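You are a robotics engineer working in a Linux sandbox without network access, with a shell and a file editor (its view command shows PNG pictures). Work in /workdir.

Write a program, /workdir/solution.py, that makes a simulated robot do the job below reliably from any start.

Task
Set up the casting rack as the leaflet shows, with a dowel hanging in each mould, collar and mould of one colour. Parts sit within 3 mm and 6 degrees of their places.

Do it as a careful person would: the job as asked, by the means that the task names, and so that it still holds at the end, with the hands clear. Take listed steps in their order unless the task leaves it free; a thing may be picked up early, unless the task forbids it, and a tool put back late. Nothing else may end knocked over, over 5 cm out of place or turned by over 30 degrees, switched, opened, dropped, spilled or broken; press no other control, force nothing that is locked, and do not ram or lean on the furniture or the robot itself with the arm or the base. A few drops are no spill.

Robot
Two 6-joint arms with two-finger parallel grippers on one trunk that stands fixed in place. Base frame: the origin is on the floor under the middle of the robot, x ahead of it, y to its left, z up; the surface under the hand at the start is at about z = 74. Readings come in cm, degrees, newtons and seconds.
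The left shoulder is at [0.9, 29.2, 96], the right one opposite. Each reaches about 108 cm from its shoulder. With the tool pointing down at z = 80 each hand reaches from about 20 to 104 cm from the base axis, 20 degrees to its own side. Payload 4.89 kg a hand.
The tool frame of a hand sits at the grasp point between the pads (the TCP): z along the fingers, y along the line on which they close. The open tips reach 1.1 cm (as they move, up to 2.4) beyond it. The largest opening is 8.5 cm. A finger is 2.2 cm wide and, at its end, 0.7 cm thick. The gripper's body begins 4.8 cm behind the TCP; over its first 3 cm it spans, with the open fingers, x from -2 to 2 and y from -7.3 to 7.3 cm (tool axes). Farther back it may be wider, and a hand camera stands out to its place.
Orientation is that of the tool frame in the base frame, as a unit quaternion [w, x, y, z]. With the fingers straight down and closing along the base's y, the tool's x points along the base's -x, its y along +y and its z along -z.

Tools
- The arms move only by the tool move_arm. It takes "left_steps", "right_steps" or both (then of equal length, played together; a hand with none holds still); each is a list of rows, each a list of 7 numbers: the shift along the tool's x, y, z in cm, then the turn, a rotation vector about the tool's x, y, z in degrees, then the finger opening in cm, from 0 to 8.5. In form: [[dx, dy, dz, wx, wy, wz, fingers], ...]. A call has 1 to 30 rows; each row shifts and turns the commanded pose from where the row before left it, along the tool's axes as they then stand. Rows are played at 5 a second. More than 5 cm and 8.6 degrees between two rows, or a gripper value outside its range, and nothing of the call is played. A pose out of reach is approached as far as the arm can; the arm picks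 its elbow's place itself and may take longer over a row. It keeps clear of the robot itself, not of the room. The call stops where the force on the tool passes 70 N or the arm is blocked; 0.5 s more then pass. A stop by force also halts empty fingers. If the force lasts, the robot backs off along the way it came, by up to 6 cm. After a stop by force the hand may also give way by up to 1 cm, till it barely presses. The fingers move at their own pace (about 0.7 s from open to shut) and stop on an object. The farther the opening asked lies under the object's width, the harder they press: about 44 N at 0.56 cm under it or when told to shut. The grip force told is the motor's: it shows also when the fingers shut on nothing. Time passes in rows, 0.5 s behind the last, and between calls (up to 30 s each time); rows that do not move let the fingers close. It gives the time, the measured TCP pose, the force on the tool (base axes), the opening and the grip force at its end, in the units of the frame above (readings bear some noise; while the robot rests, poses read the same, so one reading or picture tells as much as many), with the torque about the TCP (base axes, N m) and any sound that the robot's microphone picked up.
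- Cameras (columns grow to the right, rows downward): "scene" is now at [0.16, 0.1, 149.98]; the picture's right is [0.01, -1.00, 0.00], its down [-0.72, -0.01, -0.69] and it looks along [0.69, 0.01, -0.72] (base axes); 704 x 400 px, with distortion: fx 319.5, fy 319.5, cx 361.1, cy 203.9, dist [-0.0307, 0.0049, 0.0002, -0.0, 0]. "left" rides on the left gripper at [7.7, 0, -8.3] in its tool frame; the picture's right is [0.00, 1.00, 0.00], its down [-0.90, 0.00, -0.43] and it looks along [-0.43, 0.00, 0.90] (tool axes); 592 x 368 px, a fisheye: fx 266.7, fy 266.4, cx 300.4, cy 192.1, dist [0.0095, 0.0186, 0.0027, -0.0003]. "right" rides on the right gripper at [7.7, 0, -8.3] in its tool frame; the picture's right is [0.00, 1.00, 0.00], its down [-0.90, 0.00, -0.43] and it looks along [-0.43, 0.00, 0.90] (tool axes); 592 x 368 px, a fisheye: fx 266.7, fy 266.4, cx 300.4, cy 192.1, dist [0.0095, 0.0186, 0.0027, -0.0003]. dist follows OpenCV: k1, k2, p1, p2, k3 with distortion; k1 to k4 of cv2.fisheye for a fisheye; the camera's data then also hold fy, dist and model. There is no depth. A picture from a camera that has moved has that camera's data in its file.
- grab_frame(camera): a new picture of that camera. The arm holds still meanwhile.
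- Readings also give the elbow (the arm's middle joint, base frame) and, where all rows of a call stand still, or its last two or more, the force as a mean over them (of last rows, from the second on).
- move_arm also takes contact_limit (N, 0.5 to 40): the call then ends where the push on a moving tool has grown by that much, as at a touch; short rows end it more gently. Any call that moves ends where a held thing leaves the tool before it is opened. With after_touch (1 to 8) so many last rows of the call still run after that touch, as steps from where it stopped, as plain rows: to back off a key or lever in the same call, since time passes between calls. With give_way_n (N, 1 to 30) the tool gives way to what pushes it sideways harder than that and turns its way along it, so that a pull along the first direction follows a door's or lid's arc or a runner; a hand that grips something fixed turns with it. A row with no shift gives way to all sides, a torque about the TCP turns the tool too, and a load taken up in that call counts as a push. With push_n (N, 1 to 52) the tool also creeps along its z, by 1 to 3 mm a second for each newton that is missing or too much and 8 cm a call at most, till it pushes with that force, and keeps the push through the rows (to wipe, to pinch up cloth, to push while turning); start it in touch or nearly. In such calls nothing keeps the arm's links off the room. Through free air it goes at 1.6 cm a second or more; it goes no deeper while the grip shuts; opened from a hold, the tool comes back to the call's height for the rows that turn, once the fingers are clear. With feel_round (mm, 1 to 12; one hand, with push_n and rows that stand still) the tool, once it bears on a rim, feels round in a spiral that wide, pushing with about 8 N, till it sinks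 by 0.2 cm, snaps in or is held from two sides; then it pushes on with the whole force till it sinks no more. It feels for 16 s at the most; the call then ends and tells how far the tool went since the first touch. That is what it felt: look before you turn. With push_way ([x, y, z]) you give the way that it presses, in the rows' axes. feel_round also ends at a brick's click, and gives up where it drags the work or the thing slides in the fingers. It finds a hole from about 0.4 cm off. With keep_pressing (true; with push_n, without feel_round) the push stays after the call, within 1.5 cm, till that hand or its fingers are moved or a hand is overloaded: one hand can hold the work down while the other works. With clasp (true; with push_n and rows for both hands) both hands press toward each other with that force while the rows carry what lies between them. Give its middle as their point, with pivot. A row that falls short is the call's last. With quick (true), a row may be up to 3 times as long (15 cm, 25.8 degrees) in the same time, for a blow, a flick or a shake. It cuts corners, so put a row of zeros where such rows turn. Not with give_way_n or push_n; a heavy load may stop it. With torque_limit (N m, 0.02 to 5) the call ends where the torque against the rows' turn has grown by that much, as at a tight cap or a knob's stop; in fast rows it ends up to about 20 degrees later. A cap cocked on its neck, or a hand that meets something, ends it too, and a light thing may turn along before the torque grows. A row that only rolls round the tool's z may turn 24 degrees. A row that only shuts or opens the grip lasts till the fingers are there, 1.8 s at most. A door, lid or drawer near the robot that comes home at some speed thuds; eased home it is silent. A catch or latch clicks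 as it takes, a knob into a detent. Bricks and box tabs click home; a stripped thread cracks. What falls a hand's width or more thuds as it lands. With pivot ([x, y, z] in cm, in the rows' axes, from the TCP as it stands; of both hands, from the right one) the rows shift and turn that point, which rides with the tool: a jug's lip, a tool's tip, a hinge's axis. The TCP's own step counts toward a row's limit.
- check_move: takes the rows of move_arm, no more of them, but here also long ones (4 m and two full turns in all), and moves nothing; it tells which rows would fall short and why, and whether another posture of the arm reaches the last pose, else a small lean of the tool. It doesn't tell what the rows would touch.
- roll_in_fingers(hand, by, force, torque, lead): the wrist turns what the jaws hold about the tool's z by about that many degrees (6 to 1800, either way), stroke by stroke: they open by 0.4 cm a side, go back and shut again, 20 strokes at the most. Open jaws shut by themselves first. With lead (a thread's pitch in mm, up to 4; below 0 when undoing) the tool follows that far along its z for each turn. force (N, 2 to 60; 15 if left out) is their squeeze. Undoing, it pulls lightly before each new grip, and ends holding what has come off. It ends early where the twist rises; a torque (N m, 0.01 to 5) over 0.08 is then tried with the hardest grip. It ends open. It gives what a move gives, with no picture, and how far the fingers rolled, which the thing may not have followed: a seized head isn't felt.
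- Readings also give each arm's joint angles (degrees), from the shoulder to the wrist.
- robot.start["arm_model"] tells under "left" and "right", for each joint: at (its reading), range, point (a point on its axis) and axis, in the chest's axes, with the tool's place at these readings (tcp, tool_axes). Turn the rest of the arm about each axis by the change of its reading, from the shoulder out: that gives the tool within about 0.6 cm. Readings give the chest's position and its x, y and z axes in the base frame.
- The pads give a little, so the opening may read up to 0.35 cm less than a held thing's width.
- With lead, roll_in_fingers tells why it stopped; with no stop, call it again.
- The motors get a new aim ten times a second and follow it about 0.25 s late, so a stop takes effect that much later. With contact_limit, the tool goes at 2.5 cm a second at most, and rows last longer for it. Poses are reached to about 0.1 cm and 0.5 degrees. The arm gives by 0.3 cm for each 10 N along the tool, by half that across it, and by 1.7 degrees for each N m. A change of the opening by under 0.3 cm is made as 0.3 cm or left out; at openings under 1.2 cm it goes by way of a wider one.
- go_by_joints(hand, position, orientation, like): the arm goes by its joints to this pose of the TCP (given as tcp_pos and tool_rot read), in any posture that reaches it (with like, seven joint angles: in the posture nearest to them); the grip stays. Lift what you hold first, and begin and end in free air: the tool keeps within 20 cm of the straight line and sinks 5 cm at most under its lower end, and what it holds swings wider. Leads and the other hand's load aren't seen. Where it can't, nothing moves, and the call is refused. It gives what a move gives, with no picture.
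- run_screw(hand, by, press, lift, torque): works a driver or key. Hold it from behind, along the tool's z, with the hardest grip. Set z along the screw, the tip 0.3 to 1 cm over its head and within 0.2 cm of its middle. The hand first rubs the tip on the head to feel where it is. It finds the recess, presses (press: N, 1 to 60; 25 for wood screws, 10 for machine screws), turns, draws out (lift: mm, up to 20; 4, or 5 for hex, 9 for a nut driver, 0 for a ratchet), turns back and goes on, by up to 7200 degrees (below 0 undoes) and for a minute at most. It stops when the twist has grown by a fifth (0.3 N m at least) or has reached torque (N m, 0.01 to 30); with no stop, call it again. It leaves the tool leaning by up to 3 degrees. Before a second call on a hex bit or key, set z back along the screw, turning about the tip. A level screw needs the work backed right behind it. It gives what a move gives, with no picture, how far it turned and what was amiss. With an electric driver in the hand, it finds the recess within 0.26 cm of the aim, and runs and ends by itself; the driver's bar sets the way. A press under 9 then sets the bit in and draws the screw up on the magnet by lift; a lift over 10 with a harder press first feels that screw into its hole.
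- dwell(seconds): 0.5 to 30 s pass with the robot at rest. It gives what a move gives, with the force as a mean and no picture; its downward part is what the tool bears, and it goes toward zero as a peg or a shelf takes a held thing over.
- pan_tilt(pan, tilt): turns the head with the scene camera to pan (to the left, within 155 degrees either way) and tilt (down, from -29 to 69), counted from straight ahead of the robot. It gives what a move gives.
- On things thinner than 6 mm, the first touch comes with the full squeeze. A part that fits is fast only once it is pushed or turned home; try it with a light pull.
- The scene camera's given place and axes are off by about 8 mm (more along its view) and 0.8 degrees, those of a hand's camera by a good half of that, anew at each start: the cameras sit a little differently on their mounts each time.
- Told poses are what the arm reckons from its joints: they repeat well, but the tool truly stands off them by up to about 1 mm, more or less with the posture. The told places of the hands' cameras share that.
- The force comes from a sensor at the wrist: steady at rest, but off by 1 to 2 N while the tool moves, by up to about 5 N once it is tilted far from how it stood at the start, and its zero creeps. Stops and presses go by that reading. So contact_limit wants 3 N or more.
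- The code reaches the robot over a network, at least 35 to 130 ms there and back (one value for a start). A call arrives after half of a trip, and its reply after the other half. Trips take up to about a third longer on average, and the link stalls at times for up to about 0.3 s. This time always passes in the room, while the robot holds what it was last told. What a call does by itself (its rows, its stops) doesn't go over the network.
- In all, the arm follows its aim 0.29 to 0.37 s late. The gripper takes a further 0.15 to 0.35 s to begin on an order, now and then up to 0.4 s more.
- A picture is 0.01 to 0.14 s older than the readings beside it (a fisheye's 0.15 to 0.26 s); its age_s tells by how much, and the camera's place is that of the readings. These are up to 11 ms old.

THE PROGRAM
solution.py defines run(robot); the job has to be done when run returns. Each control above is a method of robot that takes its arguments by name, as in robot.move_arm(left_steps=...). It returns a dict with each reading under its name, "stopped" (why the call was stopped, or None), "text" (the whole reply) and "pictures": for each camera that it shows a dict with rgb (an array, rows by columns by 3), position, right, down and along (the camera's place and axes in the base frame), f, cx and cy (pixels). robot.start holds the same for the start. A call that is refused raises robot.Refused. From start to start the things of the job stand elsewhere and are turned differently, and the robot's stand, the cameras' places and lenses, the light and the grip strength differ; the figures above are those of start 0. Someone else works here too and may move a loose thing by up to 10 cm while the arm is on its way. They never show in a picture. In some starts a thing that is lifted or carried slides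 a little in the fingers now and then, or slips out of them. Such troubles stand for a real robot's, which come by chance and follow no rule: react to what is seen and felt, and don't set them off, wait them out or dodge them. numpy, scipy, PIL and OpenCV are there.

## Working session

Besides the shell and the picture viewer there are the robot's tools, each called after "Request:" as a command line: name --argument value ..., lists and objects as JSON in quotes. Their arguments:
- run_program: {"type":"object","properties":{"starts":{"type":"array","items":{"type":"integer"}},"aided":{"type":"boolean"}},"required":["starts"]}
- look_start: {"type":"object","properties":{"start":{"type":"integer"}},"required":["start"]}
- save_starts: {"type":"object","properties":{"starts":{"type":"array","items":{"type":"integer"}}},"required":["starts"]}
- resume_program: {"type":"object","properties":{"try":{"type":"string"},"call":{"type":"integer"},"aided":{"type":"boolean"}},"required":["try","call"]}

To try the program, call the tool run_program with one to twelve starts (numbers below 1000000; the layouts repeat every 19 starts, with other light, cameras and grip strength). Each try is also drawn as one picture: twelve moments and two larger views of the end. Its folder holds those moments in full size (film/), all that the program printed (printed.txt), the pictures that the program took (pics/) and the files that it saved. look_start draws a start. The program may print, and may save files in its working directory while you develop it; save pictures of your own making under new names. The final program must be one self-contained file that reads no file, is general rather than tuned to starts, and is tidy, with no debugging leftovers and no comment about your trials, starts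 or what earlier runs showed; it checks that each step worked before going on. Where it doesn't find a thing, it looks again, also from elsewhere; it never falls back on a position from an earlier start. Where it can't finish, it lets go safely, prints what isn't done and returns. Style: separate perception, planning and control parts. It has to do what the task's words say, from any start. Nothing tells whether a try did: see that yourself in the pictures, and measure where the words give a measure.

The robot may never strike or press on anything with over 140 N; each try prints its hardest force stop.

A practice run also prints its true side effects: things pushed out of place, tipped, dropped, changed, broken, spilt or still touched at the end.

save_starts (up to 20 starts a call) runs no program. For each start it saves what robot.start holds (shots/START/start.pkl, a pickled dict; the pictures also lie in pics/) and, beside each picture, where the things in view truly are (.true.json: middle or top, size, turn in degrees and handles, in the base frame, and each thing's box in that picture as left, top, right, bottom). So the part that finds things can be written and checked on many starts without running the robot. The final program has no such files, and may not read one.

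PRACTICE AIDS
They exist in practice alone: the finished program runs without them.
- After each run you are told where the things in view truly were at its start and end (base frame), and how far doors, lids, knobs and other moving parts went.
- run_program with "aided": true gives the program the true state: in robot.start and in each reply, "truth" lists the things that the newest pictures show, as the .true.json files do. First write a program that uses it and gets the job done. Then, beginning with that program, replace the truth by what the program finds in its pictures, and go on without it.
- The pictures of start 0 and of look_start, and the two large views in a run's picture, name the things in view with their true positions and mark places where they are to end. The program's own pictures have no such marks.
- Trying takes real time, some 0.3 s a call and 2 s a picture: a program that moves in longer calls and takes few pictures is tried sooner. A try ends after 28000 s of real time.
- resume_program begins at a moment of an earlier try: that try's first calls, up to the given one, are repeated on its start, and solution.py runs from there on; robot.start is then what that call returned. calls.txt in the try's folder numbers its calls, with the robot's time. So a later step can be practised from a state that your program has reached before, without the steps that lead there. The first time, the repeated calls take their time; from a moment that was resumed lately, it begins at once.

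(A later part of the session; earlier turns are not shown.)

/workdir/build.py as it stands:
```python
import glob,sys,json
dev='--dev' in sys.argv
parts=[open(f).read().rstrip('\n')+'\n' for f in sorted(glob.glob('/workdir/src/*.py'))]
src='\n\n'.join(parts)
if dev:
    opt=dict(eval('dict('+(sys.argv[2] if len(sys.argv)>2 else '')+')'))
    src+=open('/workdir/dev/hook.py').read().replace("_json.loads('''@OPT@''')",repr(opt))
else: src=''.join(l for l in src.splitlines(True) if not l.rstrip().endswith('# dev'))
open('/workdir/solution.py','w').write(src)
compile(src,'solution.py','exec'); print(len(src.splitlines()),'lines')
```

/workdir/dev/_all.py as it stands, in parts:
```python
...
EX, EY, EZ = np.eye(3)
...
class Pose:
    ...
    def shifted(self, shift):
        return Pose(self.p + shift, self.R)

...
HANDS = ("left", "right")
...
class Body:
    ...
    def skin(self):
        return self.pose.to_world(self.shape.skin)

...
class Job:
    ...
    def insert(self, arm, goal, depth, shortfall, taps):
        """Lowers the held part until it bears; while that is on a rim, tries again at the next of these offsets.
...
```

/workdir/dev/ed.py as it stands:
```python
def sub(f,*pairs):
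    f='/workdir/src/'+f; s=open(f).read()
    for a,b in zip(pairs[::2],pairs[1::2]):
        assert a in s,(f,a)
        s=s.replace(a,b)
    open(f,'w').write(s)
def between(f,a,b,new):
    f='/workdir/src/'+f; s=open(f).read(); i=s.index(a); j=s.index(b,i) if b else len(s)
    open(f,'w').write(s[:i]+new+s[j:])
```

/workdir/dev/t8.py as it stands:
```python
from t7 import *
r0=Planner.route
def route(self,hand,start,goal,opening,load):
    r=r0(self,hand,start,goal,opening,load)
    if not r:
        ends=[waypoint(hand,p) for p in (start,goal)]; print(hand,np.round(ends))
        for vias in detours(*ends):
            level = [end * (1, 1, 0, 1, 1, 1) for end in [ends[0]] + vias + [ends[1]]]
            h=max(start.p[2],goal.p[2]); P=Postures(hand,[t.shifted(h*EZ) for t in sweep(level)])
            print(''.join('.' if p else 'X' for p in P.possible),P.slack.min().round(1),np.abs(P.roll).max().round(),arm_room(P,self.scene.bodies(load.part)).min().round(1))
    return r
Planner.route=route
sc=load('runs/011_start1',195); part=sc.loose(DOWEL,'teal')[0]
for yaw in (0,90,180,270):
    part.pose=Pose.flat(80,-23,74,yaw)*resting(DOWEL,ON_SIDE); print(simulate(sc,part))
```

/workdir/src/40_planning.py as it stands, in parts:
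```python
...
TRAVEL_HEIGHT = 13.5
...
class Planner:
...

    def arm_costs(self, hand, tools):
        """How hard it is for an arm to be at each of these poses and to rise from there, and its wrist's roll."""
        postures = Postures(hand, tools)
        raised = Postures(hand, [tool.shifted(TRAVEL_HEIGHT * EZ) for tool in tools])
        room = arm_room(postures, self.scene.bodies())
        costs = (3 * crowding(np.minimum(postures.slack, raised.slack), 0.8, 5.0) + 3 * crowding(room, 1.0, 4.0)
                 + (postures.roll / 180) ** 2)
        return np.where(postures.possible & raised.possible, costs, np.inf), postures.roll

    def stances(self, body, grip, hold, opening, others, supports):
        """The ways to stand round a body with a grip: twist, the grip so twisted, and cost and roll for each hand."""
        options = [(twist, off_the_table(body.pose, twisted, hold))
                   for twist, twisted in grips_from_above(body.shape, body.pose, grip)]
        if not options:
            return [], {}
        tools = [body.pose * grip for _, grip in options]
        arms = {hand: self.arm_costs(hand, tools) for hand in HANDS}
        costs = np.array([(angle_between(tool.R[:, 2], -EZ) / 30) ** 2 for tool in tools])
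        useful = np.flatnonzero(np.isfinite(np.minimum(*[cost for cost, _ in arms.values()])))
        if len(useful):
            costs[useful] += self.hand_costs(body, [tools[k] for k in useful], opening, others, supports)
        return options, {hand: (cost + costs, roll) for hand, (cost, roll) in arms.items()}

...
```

```bash
cd /workdir; python3 - <<'E'
import sys; sys.path.insert(0,'dev')
from ed import *
sub('40_planning.py','def arm_costs(self, hand, tools):','def arm_costs(self, hand, tools, rise):','[tool.shifted(TRAVEL_HEIGHT * EZ) for tool in tools]','[tool.shifted(rise * EZ) for tool in tools]',
'''        arms = {hand: self.arm_costs(hand, tools) for hand in HANDS}
''','''        rise = TRAVEL_HEIGHT + (0 if body.standing else body.shape.skin[:, 2].max())
        arms = {hand: self.arm_costs(hand, tools, rise) for hand in HANDS}
''')
E
python3 dev/t8.py; python3 build.py --dev
```

```text
['r0/0>0tilt90', 'r5/40>50S short0.3']
['r0/0>0tilt90', 'r5/40>50S short0.3']
['r6/40>50S short0.3']
['r5/40>50S short0.3']
2083 lines
```

Request:
run_program --starts '[25,26,27,28]'

```text
start 25: the program ran to its end; ended at 617 s after 217 calls; force stops 0; side effects: none; picture: runs/013_start25/film.png
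truly, at the start (base frame, cm): casting rack base middle [76.4, 1.9, 75.1], turned -85.0 degrees; round spirit level middle [65.6, -42.7, 74.9], turned -14.0 degrees; mould jacket middle [71.0, 33.7, 75.7], turned 60.0 degrees; silicone mould middle [70.8, -32.8, 76.4], turned -119.0 degrees; collared dowel middle [80.6, -35.2, 80.4], turned 91.0 degrees; mould jacket middle [60.8, 45.0, 75.7], turned 87.0 degrees; silicone mould middle [60.2, -21.2, 76.4], turned 164.0 degrees; collared dowel middle [80.9, -39.2, 80.4], turned 91.0 degrees; mould jacket middle [92.0, 30.5, 75.7], turned 124.0 degrees; silicone mould middle [60.3, -33.9, 76.4], turned -172.0 degrees; collared dowel middle [80.6, -26.7, 80.4], turned 91.0 degrees; mould jacket middle [50.3, 27.0, 75.7], turned -139.0 degrees; silicone mould middle [97.1, -30.8, 76.4], turned 125.0 degrees; collared dowel middle [80.4, -30.9, 80.4], turned 91.0 degrees; rack upright middle [62.4, 28.5, 80.0], turned 136.0 degrees; rack upright middle [60.9, 37.7, 80.0], turned 143.0 degrees
truly, at the end (base frame, cm): casting rack base middle [76.4, 1.9, 75.1], turned -85.0 degrees; round spirit level middle [77.8, -16.0, 76.5], turned 16.0 degrees; mould jacket middle [75.9, 7.7, 77.0], turned 45.0 degrees; silicone mould middle [75.5, 14.4, 77.7], turned -90.0 degrees; collared dowel middle [75.5, 14.3, 83.0], turned -178.0 degrees; mould jacket middle [76.6, 0.9, 77.0], turned 60.0 degrees; silicone mould middle [76.0, 7.7, 77.7], turned 179.0 degrees; collared dowel middle [76.0, 7.6, 83.0], turned 122.0 degrees; mould jacket middle [75.5, 14.4, 77.0], turned 109.0 degrees; silicone mould middle [76.6, 0.9, 77.7], turned -142.0 degrees; collared dowel middle [76.6, 0.8, 83.0], turned 107.0 degrees; mould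 jacket middle [77.0, -6.0, 77.0], turned -167.0 degrees; silicone mould middle [76.9, -6.0, 77.7], turned 139.0 degrees; collared dowel middle [77.2, -5.9, 83.0], turned 106.0 degrees; rack upright middle [77.5, -11.4, 80.7], turned 95.0 degrees; rack upright middle [75.0, 19.9, 80.7], turned 95.0 degrees
]
[189]    rack [-0.01  0.05  0.  ] 0.03 e0.97 p0.98 n177
[189]    support [-0.01 -0.01  0.  ] e0.98 p0.99 n189
[189]    verify [ 0.05 -0.14  0.  ] e0.85 p0.85 n57
[189] pink dowel False right 0.5 1.78 [ 81. -27.  86.  60.  -1.   1.] 0.0
[191]    seen [-0.07  0.01  0.  ] e0.79 p0.85 n71
[193]    seen [ 0.   -0.06 -0.  ] e0.90 p0.91 n70
[194]    grip 1.78 1.8 [-0.3 -0.1 -0.5]
[196]    band -1.1 0.32
[196]    scores [0.96 0.91 0.89 0.88]
[196]    band 0.0 0.32
[196]    held [ 0.05  0.15  0.    0.73 -0.43  0.  ] e0.88 p0.91 n69
[196]    rack [-0.01 -0.    0.  ] -0.05 e0.97 p0.98 n175
[196]    support [ 0.02 -0.03  0.  ] e0.97 p0.98 n111
[196]    error [0.18 0.22 0.01]
[198]    lowered 0 0 -0.03 [-0.2  0.1  0.2]
[200]    rack [-0.01 -0.03  0.  ] -0.03 e0.98 p0.97 n158
[200]    support [-0.   -0.01  0.  ] e0.96 p0.98 n92
[200]    verify [ 0.14  0.01 -0.  ] e0.87 p0.85 n59
[200] teal dowel False right 0.0 1.78 [ 80. -31.  86.  -0.   2.  -0.] 0.0
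[202]    seen [0.3  0.06 0.  ] e0.86 p0.85 n70
[204]    seen [-0.09  0.01  0.  ] e0.85 p0.85 n70
[205]    grip 1.78 1.8 [-0.1  0.4  0.1]
[207]    band -1.1 0.25
[207]    scores [0.96 0.88 0.82 0.87]
[207]    band 0.8 0.25
[207]    held [ 0.18 -0.02 -0.   -0.28 -1.03 -0.  ] e0.86 p0.85 n69
[207]    rack [0.01 0.01 0.  ] 0.08 e0.96 p0.98 n185
[207]    support [0.   0.04 0.  ] e0.98 p0.99 n175
[207]    error [0.22 0.04 0.05]
[209]    lowered 0 0 -0.01 [-0.7  0.   0.3]
[211]    rack [0.   0.02 0.  ] -0.02 e0.98 p0.98 n188
[211]    support [0.01 0.01 0.  ] e0.97 p0.98 n150
[211]    verify [ 0.11 -0.02 -0.  ] e0.92 p0.74 n59
[216]    inspect upright [ 0.65  0.99 80.  ] [ 0.06 -0.05  0.  ] 0.0
[216]    inspect upright [ 0.7   0.96 80.  ] [0.11 0.01 0.  ] 0.0
[216]    inspect purple mould [  0.67   0.99 169.  ] [0.09 0.09 0.  ] 0.0
[216]    inspect yellow mould [  0.76   0.88 169.  ] [0.04 0.15 0.  ] 0.0
[216]    inspect pink mould [  0.67   0.99 169.  ] [0.07 0.11 0.  ] 0.0
[216]    inspect teal mould [  0.7    0.83 171.  ] [-0.12  0.01  0.  ] 0.0
[216]    inspect purple dowel [  0.85   0.98 129.  ] [0.15 0.06 0.  ] 1.1
[216]    inspect yellow dowel [  0.89   0.98 101.  ] [ 0.16  0.09 -0.  ] 1.2
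[216]    inspect pink dowel [ 0.92  0.98 84.  ] [0.18 0.06 0.  ] 0.3
[216]    inspect teal dowel [  0.83   0.98 128.  ] [ 0.17  0.03 -0.  ] 1.1
[216]    inspect spirit level [ 0.85  0.98 88.  ] [ 0.02 -0.02  0.  ] 0.0
[216]    inspect bar [  0.96   0.99 295.  ] [ 0.09 -0.01  0.  ] 0.0
The rack is set up.
real time 1197 cpu 35 calls 217

start 26: the program ran to its end; ended at 81 s after 27 calls; force stops 0; side effects: none; picture: runs/013_start26/film.png
truly, at the start (base frame, cm): casting rack base middle [69.2, 0.2, 75.1], turned -91.0 degrees; round spirit level middle [93.9, -31.8, 74.9], turned 169.0 degrees; mould jacket middle [57.8, 36.8, 75.7], turned -61.0 degrees; silicone mould middle [49.2, -30.9, 76.4], turned 174.0 degrees; collared dowel middle [82.4, -32.1, 80.4], turned 87.0 degrees; mould jacket middle [54.6, 24.8, 75.7], turned -16.0 degrees; silicone mould middle [66.6, -34.6, 76.4], turned 177.0 degrees; collared dowel middle [82.4, -36.1, 80.4], turned 87.0 degrees; mould jacket middle [65.9, 26.3, 75.7], turned 179.0 degrees; silicone mould middle [56.2, -27.8, 76.4], turned 166.0 degrees; collared dowel middle [83.1, -23.6, 80.4], turned 87.0 degrees; mould jacket middle [49.6, 33.7, 75.7], turned -164.0 degrees; silicone mould middle [66.5, -26.8, 76.4], turned 123.0 degrees; collared dowel middle [82.6, -27.7, 80.4], turned 87.0 degrees; rack upright middle [86.0, 31.7, 80.0], turned 58.0 degrees; rack upright middle [90.5, 39.9, 80.0], turned 53.0 degrees
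truly, at the end (base frame, cm): casting rack base middle [69.2, 0.2, 75.1], turned -91.0 degrees; round spirit level middle [93.9, -31.8, 74.9], turned 169.0 degrees; mould jacket middle [57.8, 36.8, 75.7], turned -61.0 degrees; silicone mould middle [49.2, -30.9, 76.4], turned 174.0 degrees; collared dowel middle [82.4, -32.1, 80.4], turned 87.0 degrees; mould jacket middle [54.6, 24.8, 75.7], turned -16.0 degrees; silicone mould middle [66.6, -34.6, 76.4], turned 177.0 degrees; collared dowel middle [82.4, -36.1, 80.4], turned 87.0 degrees; mould jacket middle [65.9, 26.3, 75.7], turned 179.0 degrees; silicone mould middle [56.2, -27.8, 76.4], turned 166.0 degrees; collared dowel middle [83.1, -23.6, 80.4], turned 87.0 degrees; mould jacket middle [49.6, 33.7, 75.7], turned -164.0 degrees; silicone mould middle [66.5, -26.8, 76.4], turned 123.0 degrees; collared dowel middle [82.6, -27.7, 80.4], turned 87.0 degrees; rack upright middle [86.0, 31.7, 80.0], turned 58.0 degrees; rack upright middle [90.5, 39.9, 80.0], turned 53.0 degrees
 clear way.
[26] spirit level False right 4.9 2.8 [ 93. -33.  77.  45.  30.  -0.] 0.0
Looking again: there is no clear way.
[26] spirit level False right 4.9 2.8 [ 93. -33.  77.  45.  30.  -0.] 0.0
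Looking again: there is no clear way.
[26] spirit level False right 4.9 2.8 [ 93. -33.  77.  45.  30.  -0.] 0.0
Looking again: there is no clear way.
[26] spirit level False right 4.9 2.8 [ 93. -33.  77.  45.  30.  -0.] 0.0
Looking again: there is no clear way.
[26] spirit level False right 4.9 2.8 [ 93. -33.  77.  45.  30.  -0.] 0.0
Looking again: there is no clear way.
[26] spirit level False right 4.9 2.8 [ 93. -33.  77.  45.  30.  -0.] 0.0
Looking again: there is no clear way.
[26] spirit level False right 4.9 2.8 [ 93. -33.  77.  45.  30.  -0.] 0.0
Looking again: there is no clear way.
[26] spirit level False right 4.9 2.8 [ 93. -33.  77.  45.  30.  -0.] 0.0
Looking again: there is no clear way.
[26] spirit level False right 4.9 2.8 [ 93. -33.  77.  45.  30.  -0.] 0.0
Looking again: there is no clear way.
[26] spirit level False right 4.9 2.8 [ 93. -33.  77.  45.  30.  -0.] 0.0
Looking again: there is no clear way.
[26] spirit level False right 4.9 2.8 [ 93. -33.  77.  45.  30.  -0.] 0.0
Looking again: there is no clear way.
[26] spirit level False right 4.9 2.8 [ 93. -33.  77.  45.  30.  -0.] 0.0
Looking again: there is no clear way.
[26] spirit level False right 4.9 2.8 [ 93. -33.  77.  45.  30.  -0.] 0.0
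Looking again: there is no clear way.
[26] spirit level False right 4.9 2.8 [ 93. -33.  77.  45.  30.  -0.] 0.0
Looking again: there is no clear way.
[26] spirit level False right 4.9 2.8 [ 93. -33.  77.  45.  30.  -0.] 0.0
Looking again: there is no clear way.
[26] spirit level False right 4.9 2.8 [ 93. -33.  77.  45.  30.  -0.] 0.0
Looking again: there is no clear way.
[26] spirit level False right 4.9 2.8 [ 93. -33.  77.  45.  30.  -0.] 0.0
Looking again: there is no clear way.
[26] spirit level False right 4.9 2.8 [ 93. -33.  77.  45.  30.  -0.] 0.0
Looking again: there is no clear way.
[26] spirit level False right 4.9 2.8 [ 93. -33.  77.  45.  30.  -0.] 0.0
Looking again: there is no clear way.
[26] spirit level False right 4.9 2.8 [ 93. -33.  77.  45.  30.  -0.] 0.0
Looking again: there is no clear way.
Stopped: too many attempts failed.
Not done: spirit level, jacket, jacket, jacket, jacket, purple mould, yellow mould, pink mould, teal mould, upright, upright, bar, purple dowel, yellow dowel, pink dowel, teal dowel.
real time 167 cpu 31 calls 27

start 27: the program ran to its end; ended at 572 s after 207 calls; force stops 0; side effects: none; picture: runs/013_start27/film.png
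truly, at the start (base frame, cm): casting rack base middle [75.3, -0.2, 75.1], turned -87.0 degrees; round spirit level middle [85.2, -4.2, 74.9], turned -143.0 degrees; mould jacket middle [61.2, 24.8, 75.7], turned 79.0 degrees; silicone mould middle [72.4, -27.8, 76.4], turned 169.0 degrees; collared dowel middle [86.6, -33.6, 80.4], turned 90.0 degrees; mould jacket middle [63.8, 36.4, 75.7], turned -178.0 degrees; silicone mould middle [70.2, -39.8, 76.4], turned 167.0 degrees; collared dowel middle [86.8, -37.6, 80.4], turned 90.0 degrees; mould jacket middle [73.4, 25.4, 75.7], turned 105.0 degrees; silicone mould middle [60.5, -38.0, 76.4], turned -111.0 degrees; collared dowel middle [86.7, -25.0, 80.4], turned 90.0 degrees; mould jacket middle [70.9, 41.3, 75.7], turned -169.0 degrees; silicone mould middle [98.3, -39.1, 76.4], turned -150.0 degrees; collared dowel middle [86.4, -29.2, 80.4], turned 90.0 degrees; rack upright middle [100.6, 34.2, 80.0], turned 157.0 degrees; rack upright middle [85.9, 22.5, 80.0], turned 3.0 degrees
truly, at the end (base frame, cm): casting rack base middle [75.3, -0.2, 75.1], turned -87.0 degrees; round spirit level middle [76.4, -18.2, 76.5], turned -158.0 degrees; mould jacket middle [75.4, -1.4, 77.0], turned 64.0 degrees; silicone mould middle [74.6, 12.1, 77.7], turned -161.0 degrees; collared dowel middle [74.7, 12.2, 83.0], turned -165.0 degrees; mould jacket middle [75.8, -8.2, 77.0], turned 150.0 degrees; silicone mould middle [75.1, 5.5, 77.7], turned -148.0 degrees; collared dowel middle [75.1, 5.4, 83.0], turned 120.0 degrees; mould jacket middle [74.6, 12.2, 77.0], turned 90.0 degrees; silicone mould middle [75.5, -1.4, 77.7], turned -81.0 degrees; collared dowel middle [75.4, -1.3, 83.0], turned 104.0 degrees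; mould jacket middle [75.0, 5.4, 77.0], turned 161.0 degrees; silicone mould middle [75.9, -8.2, 77.7], turned -135.0 degrees; collared dowel middle [75.8, -8.2, 83.0], turned 105.0 degrees; rack upright middle [74.3, 17.8, 80.7], turned 93.0 degrees; rack upright middle [76.1, -13.6, 80.7], turned -86.0 degrees
1.3]
[180]    rack [0.   0.02 0.  ] 0.04 e0.97 p0.98 n174
[180]    support [0.02 0.01 0.  ] e0.98 p0.99 n184
[180]    verify [ 0.1  -0.06 -0.  ] e0.87 p0.85 n57
[180] pink dowel False right 0.4 1.78 [ 87. -25.  86.  60.  -1.   1.] 0.0
[182]    seen [-0.03  0.01  0.  ] e0.92 p0.85 n71
[184]    seen [-0.01 -0.01 -0.  ] e0.83 p0.91 n71
[185]    grip 1.78 1.79 [0.4 0.4 0.5]
[187]    band -1.5 0.34
[187]    scores [0.98 0.94 0.92 0.91]
[187]    band -0.2 0.34
[187]    held [ 0.11  0.25  0.    1.27 -0.92 -0.  ] e0.87 p0.91 n67
[187]    rack [-0.  0.  0.] -0.05 e0.96 p0.98 n185
[187]    support [-0.03 -0.01  0.  ] e0.96 p0.98 n114
[187]    error [0.06 0.3  0.1 ]
[189]    lowered 0 0 -0.01 [-0.6  0.1  1.1]
[191]    rack [-0.02 -0.01  0.  ] -0.01 e0.97 p0.98 n160
[191]    support [-0.   -0.01  0.  ] e0.94 p0.98 n96
[191]    verify [ 0.06  0.02 -0.  ] e0.90 p0.85 n59
[191] teal dowel False right 0.0 1.78 [ 86. -29.  86.  -0.   1.  -0.] 0.0
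[193]    seen [0.02 0.02 0.  ] e0.92 p0.79 n72
[195]    seen [-0.06 -0.   -0.  ] e0.86 p0.91 n70
[196]    grip 1.78 1.79 [0.7 0.9 0.9]
[198]    band -1.4 0.26
[198]    scores [0.91 0.87 0.81 0.85]
[198]    band -0.4 0.26
[198]    held [ 0.25  0.01  0.   -0.28 -1.42 -0.  ] e0.82 p0.85 n68
[198]    rack [ 0.02 -0.02  0.  ] 0.04 e0.97 p0.98 n188
[198]    support [0.02 0.02 0.  ] e0.96 p0.99 n176
[198]    error [0.39 0.17 0.08]
[200]    lowered 0 0 0.01 [0.3 0.3 2.3]
[202]    rack [ 0.02 -0.01  0.  ] -0.01 e0.96 p0.98 n189
[202]    support [-0.03  0.02  0.  ] e0.97 p0.98 n153
[202]    verify [ 0.08  0.02 -0.  ] e0.84 p0.85 n58
[206]    inspect upright [ 0.69  0.96 81.  ] [-0.02 -0.01  0.  ] 0.0
[206]    inspect upright [ 0.71  0.96 81.  ] [0.05 0.05 0.  ] 0.0
[206]    inspect purple mould [  0.79   0.99 169.  ] [-0.05 -0.08  0.  ] 0.0
[206]    inspect yellow mould [  0.89   0.91 169.  ] [0.06 0.02 0.  ] 0.0
[206]    inspect pink mould [  0.89   0.99 171.  ] [ 0.06 -0.05  0.  ] 0.0
[206]    inspect teal mould [  0.83   0.88 171.  ] [ 0.02 -0.11  0.  ] 0.0
[206]    inspect purple dowel [  0.9    0.98 107.  ] [ 0.1   0.05 -0.  ] 1.4
[206]    inspect yellow dowel [ 0.89  0.98 90.  ] [0.09 0.02 0.  ] 0.6
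[206]    inspect pink dowel [  0.91   0.98 130.  ] [0.07 0.05 0.  ] 0.6
[206]    inspect teal dowel [  0.92   0.98 129.  ] [ 0.05 -0.    0.  ] 0.5
[206]    inspect spirit level [ 0.8   0.98 90.  ] [-0.04 -0.04  0.  ] 0.0
[206]    inspect bar [  0.97   0.99 313.  ] [ 0.02 -0.03  0.  ] 0.0
The rack is set up.
real time 1129 cpu 50 calls 207

start 28: the program ran to its end; ended at 574 s after 207 calls; force stops 0; side effects: none; picture: runs/013_start28/film.png
truly, at the start (base frame, cm): casting rack base middle [75.6, 5.7, 75.1], turned -91.0 degrees; round spirit level middle [63.3, -17.7, 74.9], turned -114.0 degrees; mould jacket middle [58.9, 51.0, 75.7], turned -148.0 degrees; silicone mould middle [75.8, -26.6, 76.4], turned 76.0 degrees; collared dowel middle [85.8, -24.7, 80.4], turned 90.0 degrees; mould jacket middle [65.4, 35.2, 75.7], turned -85.0 degrees; silicone mould middle [62.4, -27.1, 76.4], turned -130.0 degrees; collared dowel middle [85.9, -28.8, 80.4], turned 90.0 degrees; mould jacket middle [72.5, 34.0, 75.7], turned -4.0 degrees; silicone mould middle [58.4, 15.2, 76.4], turned -103.0 degrees; collared dowel middle [86.0, -16.2, 80.4], turned 90.0 degrees; mould jacket middle [65.1, 43.2, 75.7], turned 9.0 degrees; silicone mould middle [95.3, -17.2, 76.4], turned -127.0 degrees; collared dowel middle [85.7, -20.3, 80.4], turned 90.0 degrees; rack upright middle [90.9, 51.9, 80.0], turned 98.0 degrees; rack upright middle [85.4, 29.9, 80.0], turned 117.0 degrees
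truly, at the end (base frame, cm): casting rack base middle [75.6, 5.7, 75.1], turned -91.0 degrees; round spirit level middle [75.4, -12.3, 76.5], turned -114.0 degrees; mould jacket middle [75.6, 4.6, 77.0], turned 166.0 degrees; silicone mould middle [75.7, 18.1, 77.7], turned 106.0 degrees; collared dowel middle [75.9, 18.2, 83.0], turned -150.0 degrees; mould jacket middle [75.8, 11.4, 77.0], turned -100.0 degrees; silicone mould middle [75.8, 11.4, 77.7], turned -101.0 degrees; collared dowel middle [75.8, 11.4, 83.0], turned 120.0 degrees; mould jacket middle [75.5, -2.2, 77.0], turned -34.0 degrees; silicone mould middle [75.6, 4.6, 77.7], turned -119.0 degrees; collared dowel middle [75.6, 4.6, 83.0], turned 105.0 degrees; mould jacket middle [75.8, 18.2, 77.0], turned -20.0 degrees; silicone mould middle [75.4, -2.3, 77.7], turned -112.0 degrees; collared dowel middle [75.6, -2.2, 83.0], turned 105.0 degrees; rack upright middle [75.9, 23.7, 80.7], turned 89.0 degrees; rack upright middle [75.4, -7.7, 80.7], turned 89.0 degrees
p 1.78 1.71 [ 0.8 -0.3  1.2]
[183]    band -1.0 0.38
[183]    scores [0.92 0.88 0.82 0.82]
[183]    band 0.0 0.38
[183]    held [ 0.04  0.15  0.    0.35 -0.35 -0.  ] e0.83 p0.97 n68
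[183]    rack [-0.05  0.    0.  ] -0.06 e0.94 p0.99 n168
[183]    support [ 0.01 -0.03  0.  ] e0.96 p0.98 n89
[183]    error [0.12 0.16 0.03]
[185]    lowered 0 0 -0.13 [ 0.2 -0.3  1.6]
[187]    rack [-0.01 -0.02  0.  ] 0.03 e0.95 p0.99 n131
[187]    support [-0.01 -0.07  0.  ] e0.96 p0.98 n107
[187]    verify [ 0.11 -0.14 -0.  ] e0.89 p0.91 n57
[187] teal dowel False right 0.0 1.78 [ 86. -20.  86. -15.   2.   1.] 0.0
[189]    seen [ 0.13 -0.06  0.  ] e0.86 p0.91 n71
[191]    seen [-0.04  0.03 -0.  ] e0.80 p0.91 n70
[192]    grip 1.78 1.71 [0.  0.1 1. ]
[194]    band -1.5 0.24
[194]    scores [0.87 0.83 0.84 0.81]
[194]    band 0.3 0.25
[194]    held [ 0.24 -0.09  0.   -0.7  -1.08 -0.01] e0.81 p0.91 n66
[194]    rack [ 0.02 -0.02  0.  ] 0.07 e0.96 p0.98 n181
[194]    support [-0.01  0.06  0.  ] e0.95 p0.99 n181
[194]    error [0.18 0.08 0.14]
[195]    lowered 0 0 8.94 [-0.1  0.2  1.7]
[197]    band 0.6 0.26
[197]    scores [0.91 0.87 0.86 0.73]
[197]    band 0.2 0.27
[197]    held [-0.07 -0.    0.   -0.09  0.42  0.  ] e0.84 p0.91 n66
[197]    rack [-0.01  0.01  0.  ] -0.04 e0.95 p0.98 n189
[197]    support [0.   0.02 0.  ] e0.93 p0.99 n178
[197]    error [0.14 0.12 0.03]
[199]    lowered -0.15 0 -0.0 [-0.3  0.1  1.6]
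[201]    rack [0.01 0.   0.  ] 0.03 e0.96 p0.98 n180
[201]    support [0.07 0.07 0.  ] e0.97 p0.99 n157
[201]    verify [ 0.15 -0.04 -0.  ] e0.84 p0.85 n59
[206]    inspect upright [ 0.75  0.96 82.  ] [-0.05 -0.01  0.  ] 0.0
[206]    inspect upright [ 0.74  0.91 81.  ] [0.02 0.09 0.  ] 0.0
[206]    inspect purple mould [  0.63   0.96 171.  ] [-0.19 -0.08  0.  ] 0.0
[206]    inspect yellow mould [  0.8    0.76 171.  ] [0.05 0.02 0.  ] 0.0
[206]    inspect pink mould [  0.67   0.99 171.  ] [-0.12 -0.04  0.  ] 0.0
[206]    inspect teal mould [  0.72   0.93 170.  ] [-0.15 -0.02  0.  ] 0.0
[206]    inspect purple dowel [  0.89   0.98 114.  ] [0.11 0.15 0.  ] 2.0
[206]    inspect yellow dowel [  0.94   0.98 124.  ] [0.09 0.1  0.  ] 1.0
[206]    inspect pink dowel [  0.95   0.98 125.  ] [ 0.04  0.01 -0.  ] 0.6
[206]    inspect teal dowel [  0.95   0.98 130.  ] [ 0.14  0.08 -0.  ] 0.7
[206]    inspect spirit level [ 0.82  0.98 92.  ] [ 0.01 -0.09  0.  ] 0.0
[206]    inspect bar [  0.97   0.98 316.  ] [0.03 0.02 0.  ] 0.0
The rack is set up.
real time 1122 cpu 32 calls 207
```

```bash
cd /workdir; ls; wc -l src/*.py; ls runs | tail -20; cat build.py
```

```text
build.py
dev
mont.py
pics
runs
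shots
solution.py
src
start0
up.py
v
   14 src/00_head.py
  163 src/10_geometry.py
  225 src/20_parts.py
  472 src/30_perception.py
  253 src/35_scene.py
  393 src/40_planning.py
   91 src/50_control.py
  348 src/60_job.py
 1959 total
004_start1
005_start0
005_start1
005_start2
005_start3
005_start4
005_start5
006_start0
007_start0
008_start0
009_start0
010_start5
011_start1
012_start21
012_start22
012_start23
013_start25
013_start26
013_start27
013_start28
import glob,sys,json
dev='--dev' in sys.argv
parts=[open(f).read().rstrip('\n')+'\n' for f in sorted(glob.glob('/workdir/src/*.py'))]
src='\n\n'.join(parts)
if dev:
    opt=dict(eval('dict('+(sys.argv[2] if len(sys.argv)>2 else '')+')'))
    src+=open('/workdir/dev/hook.py').read().replace("_json.loads('''@OPT@''')",repr(opt))
else: src=''.join(l for l in src.splitlines(True) if not l.rstrip().endswith('# dev'))
open('/workdir/solution.py','w').write(src)
compile(src,'solution.py','exec'); print(len(src.splitlines()),'lines')
```

```bash
cd /workdir; cat src/00_head.py src/10_geometry.py src/20_parts.py
```

```text
"""Sets up the casting rack as its leaflet shows.

The order is the leaflet's: spirit level, four jackets, four moulds, two uprights, the bar, four dowels.
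Lengths are in cm, angles in degrees, forces in N, and places in the robot's base frame unless told otherwise.
"""

import itertools
import time
from collections import namedtuple

import cv2
import numpy as np
from scipy import ndimage
from scipy.spatial.transform import Rotation
# ---------------------------------------------------------------------------
# Geometry
# ---------------------------------------------------------------------------

EX, EY, EZ = np.eye(3)


def turn(vector):
    """Rotation matrix of a rotation vector in radians."""
    return cv2.Rodrigues(np.asarray(vector, float))[0]


def turn_vector(matrix):
    return Rotation.from_matrix(matrix).as_rotvec()


def about(axis, degrees):
    return turn(axis * np.radians(degrees))


def angle_between(a, b):
    return float(np.degrees(np.arctan2(np.linalg.norm(np.cross(a, b)), np.dot(a, b))))


def wrap(degrees, period=360.0):
    return (degrees + period / 2) % period - period / 2


def unit(vectors):
    return vectors / (np.linalg.norm(vectors, axis=-1, keepdims=True) + 1e-12)


class Pose:
    """A rigid placement: position p (cm) and rotation matrix R, which products keep orthonormal."""

    def __init__(self, p=(0.0, 0.0, 0.0), R=np.eye(3)):
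        self.p = np.array(p, float)
        self.R = R

    @staticmethod
    def flat(x, y, z, yaw=0.0):
        return Pose((x, y, z), about(EZ, yaw))

    def __mul__(self, other):
        R = self.R @ other.R
        return Pose(self.R @ other.p + self.p, 1.5 * R - 0.5 * R @ R.T @ R)

    def inverse(self):
        return Pose(-self.R.T @ self.p, self.R.T)

    def to_world(self, points):
        return np.asarray(points, float) @ self.R.T + self.p

    def to_local(self, points):
        return (np.asarray(points, float) - self.p) @ self.R

    def shifted(self, shift):
        return Pose(self.p + shift, self.R)

    def nudged(self, step):
        """Shifted by step[:3] (cm) and turned by step[3:] (degrees) in its own axes."""
        return self * Pose(step[:3], turn(np.radians(step[3:])))

    def step_to(self, other):
        """The step for which self.nudged(step) equals other."""
        return np.r_[self.to_local(other.p), np.degrees(turn_vector(self.R.T @ other.R))]

    def toward(self, other, share):
        return self.nudged(self.step_to(other) * share)

    @property
    def yaw(self):
        return float(np.degrees(np.arctan2(self.R[1, 0], self.R[0, 0])))

    @property
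    def tilt(self):
        return angle_between(self.R[:, 2], EZ)


def slab_span(origin, direction, low, high):
    """Where rays enter and leave the space between two parallel planes."""
    direction = np.where(np.abs(direction) < 1e-9, 1e-9, direction)
    a, b = (low - origin) / direction, (high - origin) / direction
    return np.minimum(a, b), np.maximum(a, b)


class Box:
    """A solid block between two corners."""

    def __init__(self, low, high):
        self.low, self.high = np.minimum(low, high).astype(float), np.maximum(low, high).astype(float)

    def distance(self, points):
        excess = np.maximum(self.low - points, points - self.high)
        return np.linalg.norm(np.maximum(excess, 0), axis=-1) + np.minimum(excess.max(-1), 0)

    def hides(self, points, eye, margin):
        enter, leave = slab_span(points, eye - points, self.low - margin, self.high + margin)
        return np.maximum(enter.max(-1), 0) < np.minimum(leave.min(-1), 1)

    def surface(self, spacing):
        axes = [np.linspace(a, b, int(np.ceil((b - a) / spacing)) + 1) for a, b in zip(self.low, self.high)]
        grid = np.stack(np.meshgrid(*axes), -1).reshape(-1, 3)
        return grid[self.distance(grid) > -1e-6]


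class Rod:
    """A solid cylinder along z."""

    def __init__(self, radius, bottom, top):
        self.radius, self.bottom, self.top = radius, bottom, top

    def distance(self, points):
        side = np.hypot(points[..., 0], points[..., 1]) - self.radius
        end = np.maximum(self.bottom - points[..., 2], points[..., 2] - self.top)
        return np.hypot(np.maximum(side, 0), np.maximum(end, 0)) + np.minimum(np.maximum(side, end), 0)

    def hides(self, points, eye, margin):
        ray = eye - points
        a = (ray[:, :2] ** 2).sum(1) + 1e-12
        middle = -(ray[:, :2] * points[:, :2]).sum(1) / a
        square = middle ** 2 - ((points[:, :2] ** 2).sum(1) - (self.radius + margin) ** 2) / a
        half = np.sqrt(np.maximum(square, 0))
        enter, leave = slab_span(points[:, 2], ray[:, 2], self.bottom - margin, self.top + margin)
        return np.maximum(np.maximum(enter, middle - half), 0) < np.minimum(np.minimum(leave, middle + half), 1)

    def surface(self, spacing):
        count = max(6, int(np.ceil(2 * np.pi * self.radius / spacing)))
        angles = np.arange(count) * 2 * np.pi / count
        heights = np.linspace(self.bottom, self.top, int(np.ceil((self.top - self.bottom) / spacing)) + 1)
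        return np.array([(self.radius * np.cos(a), self.radius * np.sin(a), z) for z in heights for a in angles])


def line(a, b, count):
    """Samples of a straight edge, as rows of point and tangent."""
    a, b = np.array(a, float), np.array(b, float)
    share = np.linspace(0.5, count - 0.5, count)[:, None] / count
    return np.hstack([a + share * (b - a), np.tile(unit(b - a), (count, 1))])


def ring(x, z, radius, count):
    angles = (np.arange(count) + 0.5) * 2 * np.pi / count
    c, s, zero = np.cos(angles), np.sin(angles), np.zeros(count)
    return np.stack([x + radius * c, radius * s, zero + z, -s, c, zero], 1)


def oblong(x, y, z, length, width, along, across):
    a, b, c, d = [(x + i * length / 2, y + j * width / 2, z) for i, j in ((-1, -1), (1, -1), (1, 1), (-1, 1))]
    return np.vstack([line(a, b, along), line(b, c, across), line(c, d, along), line(d, a, across)])


def block_edges(length, width, height, along, across, up):
    posts = [line((i * length / 2, j * width / 2, 0), (i * length / 2, j * width / 2, height), up)
             for i in (-1, 1) for j in (-1, 1)]
    return np.vstack([oblong(0, 0, z, length, width, along, across) for z in (0, height)] + posts)


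def flanks(eye, radius, bottom, top, count):
    """The two outlines of a cylinder along z, as seen from the eye."""
    spread = np.arccos(min(1.0, radius / max(np.hypot(eye[0], eye[1]), 1e-9)))
    angles = np.arctan2(eye[1], eye[0]) + np.array([-spread, spread])
    return np.vstack([line((x, y, bottom), (x, y, top), count)
                      for x, y in zip(radius * np.cos(angles), radius * np.sin(angles))])
# ---------------------------------------------------------------------------
# The kit and the hand
# ---------------------------------------------------------------------------

TABLE_Z = 74.0
HANDS = ("left", "right")
COLOURS = ("purple", "yellow", "pink", "teal")

RACK_MIDDLE = -2.3
STATIONS = 6.8 * np.array([-1.5, -0.5, 0.5, 1.5])
POSTS = np.array([-15.7, 15.7])
LEVEL_X = 18.0
LABEL_Y = -3.8
BASE_TOP = 2.2
LEVEL_FLOOR, RECESS_FLOOR, SLOT_FLOOR = 1.6, 1.3, 0.7
JACKET_TOP = 3.5
UPRIGHT_TOP = 10.0
PIN_TOP = 12.0
BAR_TOP = 1.4
COLLAR_FOOT, BAND_TOP = 9.0, 3.0
DOWEL_STAND_FLOOR, STAND_TOP, BAR_REST_TOP = 0.5, 3.5, 1.2
PLACE_TOLERANCE, TURN_TOLERANCE, SIGHT_ERROR = 0.3, 6.0, 0.15

STANDING = np.eye(3)
ON_SIDE = about(EY, 90)
ON_EDGE = about(EX, 90)
ON_HEAD = about(EX, 180)


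class Shape:
    """What a kind of part looks like, in its own frame: z up, the origin under its middle.

    solids: its volume.  creases: its fixed edges.  barrels: the cylinders whose outlines show.
    painted: points that show its colour from any side.  period: the turn that maps it onto itself, 0 if round.
    """

    def __init__(self, name, solids, creases, painted, barrels=(), period=0, spacing=0.9):
        self.name, self.solids, self.barrels, self.period = name, solids, barrels, period
        self.creases = np.vstack(creases)
        self.painted = np.vstack(painted)[:, :3]
        self.skin = np.vstack([solid.surface(spacing) for solid in solids])
        self.middle = (self.skin.min(0) + self.skin.max(0)) / 2
        self.radius = np.linalg.norm(self.skin - self.middle, axis=1).max()

    def edges(self, eye):
        return np.vstack([self.creases] + [flanks(eye, *barrel) for barrel in self.barrels])

    def distance(self, points):
        return np.min([solid.distance(points) for solid in self.solids], axis=0)


def plain(name, *solids):
    """A shape that is only kept clear of."""
    return Shape(name, list(solids), [np.zeros((0, 6))], [np.zeros((0, 3))], period=360, spacing=10)


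BASE = Shape(
    "base", [Box((-20.3, -4.8, 0), (20.3, 4.8, BASE_TOP))],
    [oblong(0, 0, BASE_TOP, 40.6, 9.6, 60, 16), ring(LEVEL_X, BASE_TOP, 1.55, 12)]
    + [oblong(RACK_MIDDLE + x, LABEL_Y, BASE_TOP, 4.0, 1.2, 6, 3) for x in STATIONS]
    + [ring(RACK_MIDDLE + x, BASE_TOP, 2.65, 16) for x in STATIONS]
    + [oblong(RACK_MIDDLE + x, 0, BASE_TOP, 2.0, 3.82, 3, 5) for x in POSTS],
    [line((-19, y, BASE_TOP), (19, y, BASE_TOP), 20) for y in (-2.8, 3.2, 4.0)], period=360)
LEVEL = Shape(
    "spirit level", [Rod(1.38, 0, 1.8)],
    [ring(0, 1.82, 1.18, 20), ring(0, 1.63, 1.35, 12), ring(0, 1.83, 0.29, 16), ring(0, 0, 1.37, 32)],
    [ring(0, 1.8, 0.8, 12)], barrels=[(1.37, 0, 1.6, 4)])
JACKET = Shape(
    "jacket", [Rod(2.46, 0, 3.5)],
    [ring(0, 3.48, 2.47, 36), ring(0, 3.48, 2.22, 36), ring(0, 0, 2.46, 36)],
    [ring(0, z, 2.15, 10) for z in (1.0, 1.75, 2.5)], barrels=[(2.46, 0, 3.5, 7)])
MOULD = Shape(
    "mould", [Rod(2.4, 3.6, 4.8), Rod(2.08, 0, 3.6)],
    [ring(0, 4.8, 2.4, 36), ring(0, 4.82, 1.82, 36), ring(0, 3.6, 2.4, 24), ring(0, 0, 2.08, 32)],
    [ring(0, 4.7, 2.1, 12), ring(0, 4.0, 1.5, 8), ring(0, 2.0, 1.4, 8)],
    barrels=[(2.4, 3.6, 4.8, 3), (2.08, 0, 3.6, 6)])
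UPRIGHT = Shape(
    "upright", [Box((-0.9, -1.8, 0), (0.9, 1.8, UPRIGHT_TOP)), Rod(0.4, UPRIGHT_TOP, PIN_TOP)],
    [block_edges(1.8, 3.6, UPRIGHT_TOP - 0.1, 8, 12, 14)],
    [line((0, y, 0.5), (0, y, 9.0), 8) for y in (-1.1, 0, 1.1)],
    barrels=[(0.4, UPRIGHT_TOP, 11.6, 4)], period=180)
BAR = Shape(
    "bar", [Box((-17.5, -1.5, 0), (17.5, 1.5, BAR_TOP))],
    [block_edges(35.0, 3.0, BAR_TOP, 50, 8, 2)]
    + [ring(x, BAR_TOP - 0.1, 0.36, 12) for x in STATIONS] + [ring(x, BAR_TOP - 0.1, 0.44, 12) for x in POSTS],
    [line((-17, y, BAR_TOP), (17, y, BAR_TOP), 20) for y in (-0.95, 0.95)], period=180)
DOWEL = Shape(
    "dowel", [Rod(0.89, 9.2, 10.8), Rod(0.3, 0, 11.8)],
    [ring(0, 11.85, 0.3, 10), ring(0, 10.8, 0.89, 24), ring(0, 9.2, 0.89, 24), ring(0, 0, 0.3, 16)],
    [ring(0, 9.6, 0.55, 8), ring(0, 10.1, 0.6, 8)],
    barrels=[(0.89, 9.2, 10.8, 4), (0.3, 0, COLLAR_FOOT, 14), (0.3, 10.8, 11.8, 2)])

LEAFLET_FOOT = Shape("leaflet foot", [Box((-21, 0, 0), (21, 3, 0.2))], [np.zeros((0, 6))],
                     [line((-20, 1, 0.1), (20, 1, 0.1), 10)], period=360)
LEAFLET = plain("leaflet", Box((-21.5, -0.2, 0), (21.5, 15, 32)))
LEAFLET_LEAN = 24.0

KIT = ([(UPRIGHT, "walnut", 2)] + [(shape, colour, 1) for shape in (MOULD, DOWEL) for colour in COLOURS]
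       + [(JACKET, "grey", 4), (LEVEL, "lime", 1), (BAR, "white", 1)])


class Body:
    """A thing on the table. seat is the place in the rack that it has been given, if any."""

    def __init__(self, shape, pose, colour=None):
        self.shape, self.pose, self.colour = shape, pose, colour
        self.seat = None

    def __str__(self):
        return f"{self.colour} {self.shape.name}" if self.shape in (MOULD, DOWEL) else self.shape.name

    @property
    def middle(self):
        return self.pose.to_world(self.shape.middle)

    def distance(self, points):
        return self.shape.distance(self.pose.to_local(points))

    @property
    def skin(self):
        return self.pose.to_world(self.shape.skin)

    @property
    def materials(self):
        """What tells a tall part's outline from the edges of the hole under it."""
        return {UPRIGHT: ("walnut",), DOWEL: ("pine", "board", "pink", self.colour)}.get(self.shape, ())

    @property
    def hidden_below(self):
        """How far up a dowel that stands as in its stand can't be seen."""
        in_stand = self.shape is DOWEL and self.standing and self.pose.p[2] < TABLE_Z + DOWEL_STAND_FLOOR + 0.3
        return STAND_TOP - DOWEL_STAND_FLOOR + 0.5 if in_stand else -np.inf

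    @property
    def standing(self):
        return self.pose.tilt < 8

    def at(self, pose):
        return Body(self.shape, pose, self.colour)


class Seat:
    """A part's place in the rack: its x along the base, the height of its foot, and that at which it first engages."""

    def __init__(self, shape, colour, x, height, mouth, supports=()):
        self.shape, self.colour, self.supports = shape, colour, supports
        self.place = Pose((x, 0, height))
        self.depth = mouth - height
        self.part = None

    def __str__(self):
        return str(Body(self.shape, self.place, self.colour))

    def holds(self, body, base):
        """Whether a body sits in this seat."""
        if (body.shape, body.colour) != (self.shape, self.colour):
            return False
        nominal = base.pose * self.place
        step = nominal.step_to(aligned(self.shape, body.pose, nominal))
        off = np.linalg.norm(body.middle - nominal.to_world(self.shape.middle))
        return off < PLACE_TOLERANCE + SIGHT_ERROR and np.linalg.norm(step[3:]) < TURN_TOLERANCE

    def target(self, base):
        """Where the part has to go, given where the parts that carry it really are."""
        nominal = base.pose * self.place
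        if not self.supports:
            return nominal
        if self.shape is BAR:
            a, b = [seat.part.pose.to_world(PIN_TOP * EZ) for seat in self.supports]
            return Pose.flat(*(a + b)[:2] / 2, nominal.p[2], np.degrees(np.arctan2(*(b - a)[1::-1])))
        support = self.supports[0]
        designed = base.pose * support.place
        return aligned(support.shape, support.part.pose, designed) * designed.inverse() * nominal


class Spot:
    """A place on the table where a part is set down for a while."""

    supports = ()

    def __init__(self, pose, depth=0.5):
        self.pose, self.depth = pose, depth

    def target(self, base):
        return self.pose


def aligned(shape, pose, other):
    """Of the poses in which a shape looks just as in this one, the nearest to the other."""
    between = pose.R.T @ other.R
    angle = np.degrees(np.arctan2(between[1, 0] - between[0, 1], between[0, 0] + between[1, 1]))
    return pose * Pose.flat(0, 0, 0, angle - wrap(angle, shape.period) if shape.period else angle)


def rack_seats(labels):
    """The seats in the leaflet's order, as one list for each of its steps."""
    jackets = [Seat(JACKET, "grey", RACK_MIDDLE + x, RECESS_FLOOR, BASE_TOP) for x in STATIONS]
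    moulds = [Seat(MOULD, colour, RACK_MIDDLE + x, RECESS_FLOOR, RECESS_FLOOR + JACKET_TOP, [jacket])
              for x, colour, jacket in zip(STATIONS, labels, jackets)]
    uprights = [Seat(UPRIGHT, "walnut", RACK_MIDDLE + x, SLOT_FLOOR, BASE_TOP) for x in POSTS]
    bar = Seat(BAR, "white", RACK_MIDDLE, SLOT_FLOOR + UPRIGHT_TOP, SLOT_FLOOR + PIN_TOP, uprights)
    top = SLOT_FLOOR + UPRIGHT_TOP + BAR_TOP
    dowels = [Seat(DOWEL, colour, RACK_MIDDLE + x, top - COLLAR_FOOT, top, [bar]) for x, colour in zip(STATIONS, labels)]
    return [[Seat(LEVEL, "lime", LEVEL_X, LEVEL_FLOOR, BASE_TOP)], jackets, moulds, uprights, [bar], dowels]


WIDEST = 8.5
PAD_WIDTH, PAD_DEPTH = 2.2, 0.8
CAMERA_MOUNT = Pose((7.69, 0, -8.355), about(EY, -25.48) @ about(EZ, 90))


def fingertip(opening):
    """How far the tips reach beyond the TCP; they swing forward on their links as they close."""
    swing = np.sqrt(5.715 ** 2 - (3.76 - (WIDEST - opening) / 2) ** 2) - 4.3
    return min(2.4, 1.1 + swing)


def finger_solids(opening):
    """The fingers and their links, in the tool frame."""
    tip, inner = fingertip(opening), opening / 2
    return [box for side in (-1, 1) for box in (
        Box((-1.1, side * inner, tip), (1.1, side * (inner + 0.8), tip - 1.2)),
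        Box((-1.1, side * inner, tip - 0.9), (1.1, side * (inner + 1.45), tip - 3.8)),
        Box((-1.9, side * inner, tip - 3.7), (1.9, side * (inner + 3.05), tip - 6.0)),
        Box((-1.9, side * min(inner, 1.5), tip - 5.8), (1.9, side * max(inner + 3.05, 6.6), -9.5)))]
```

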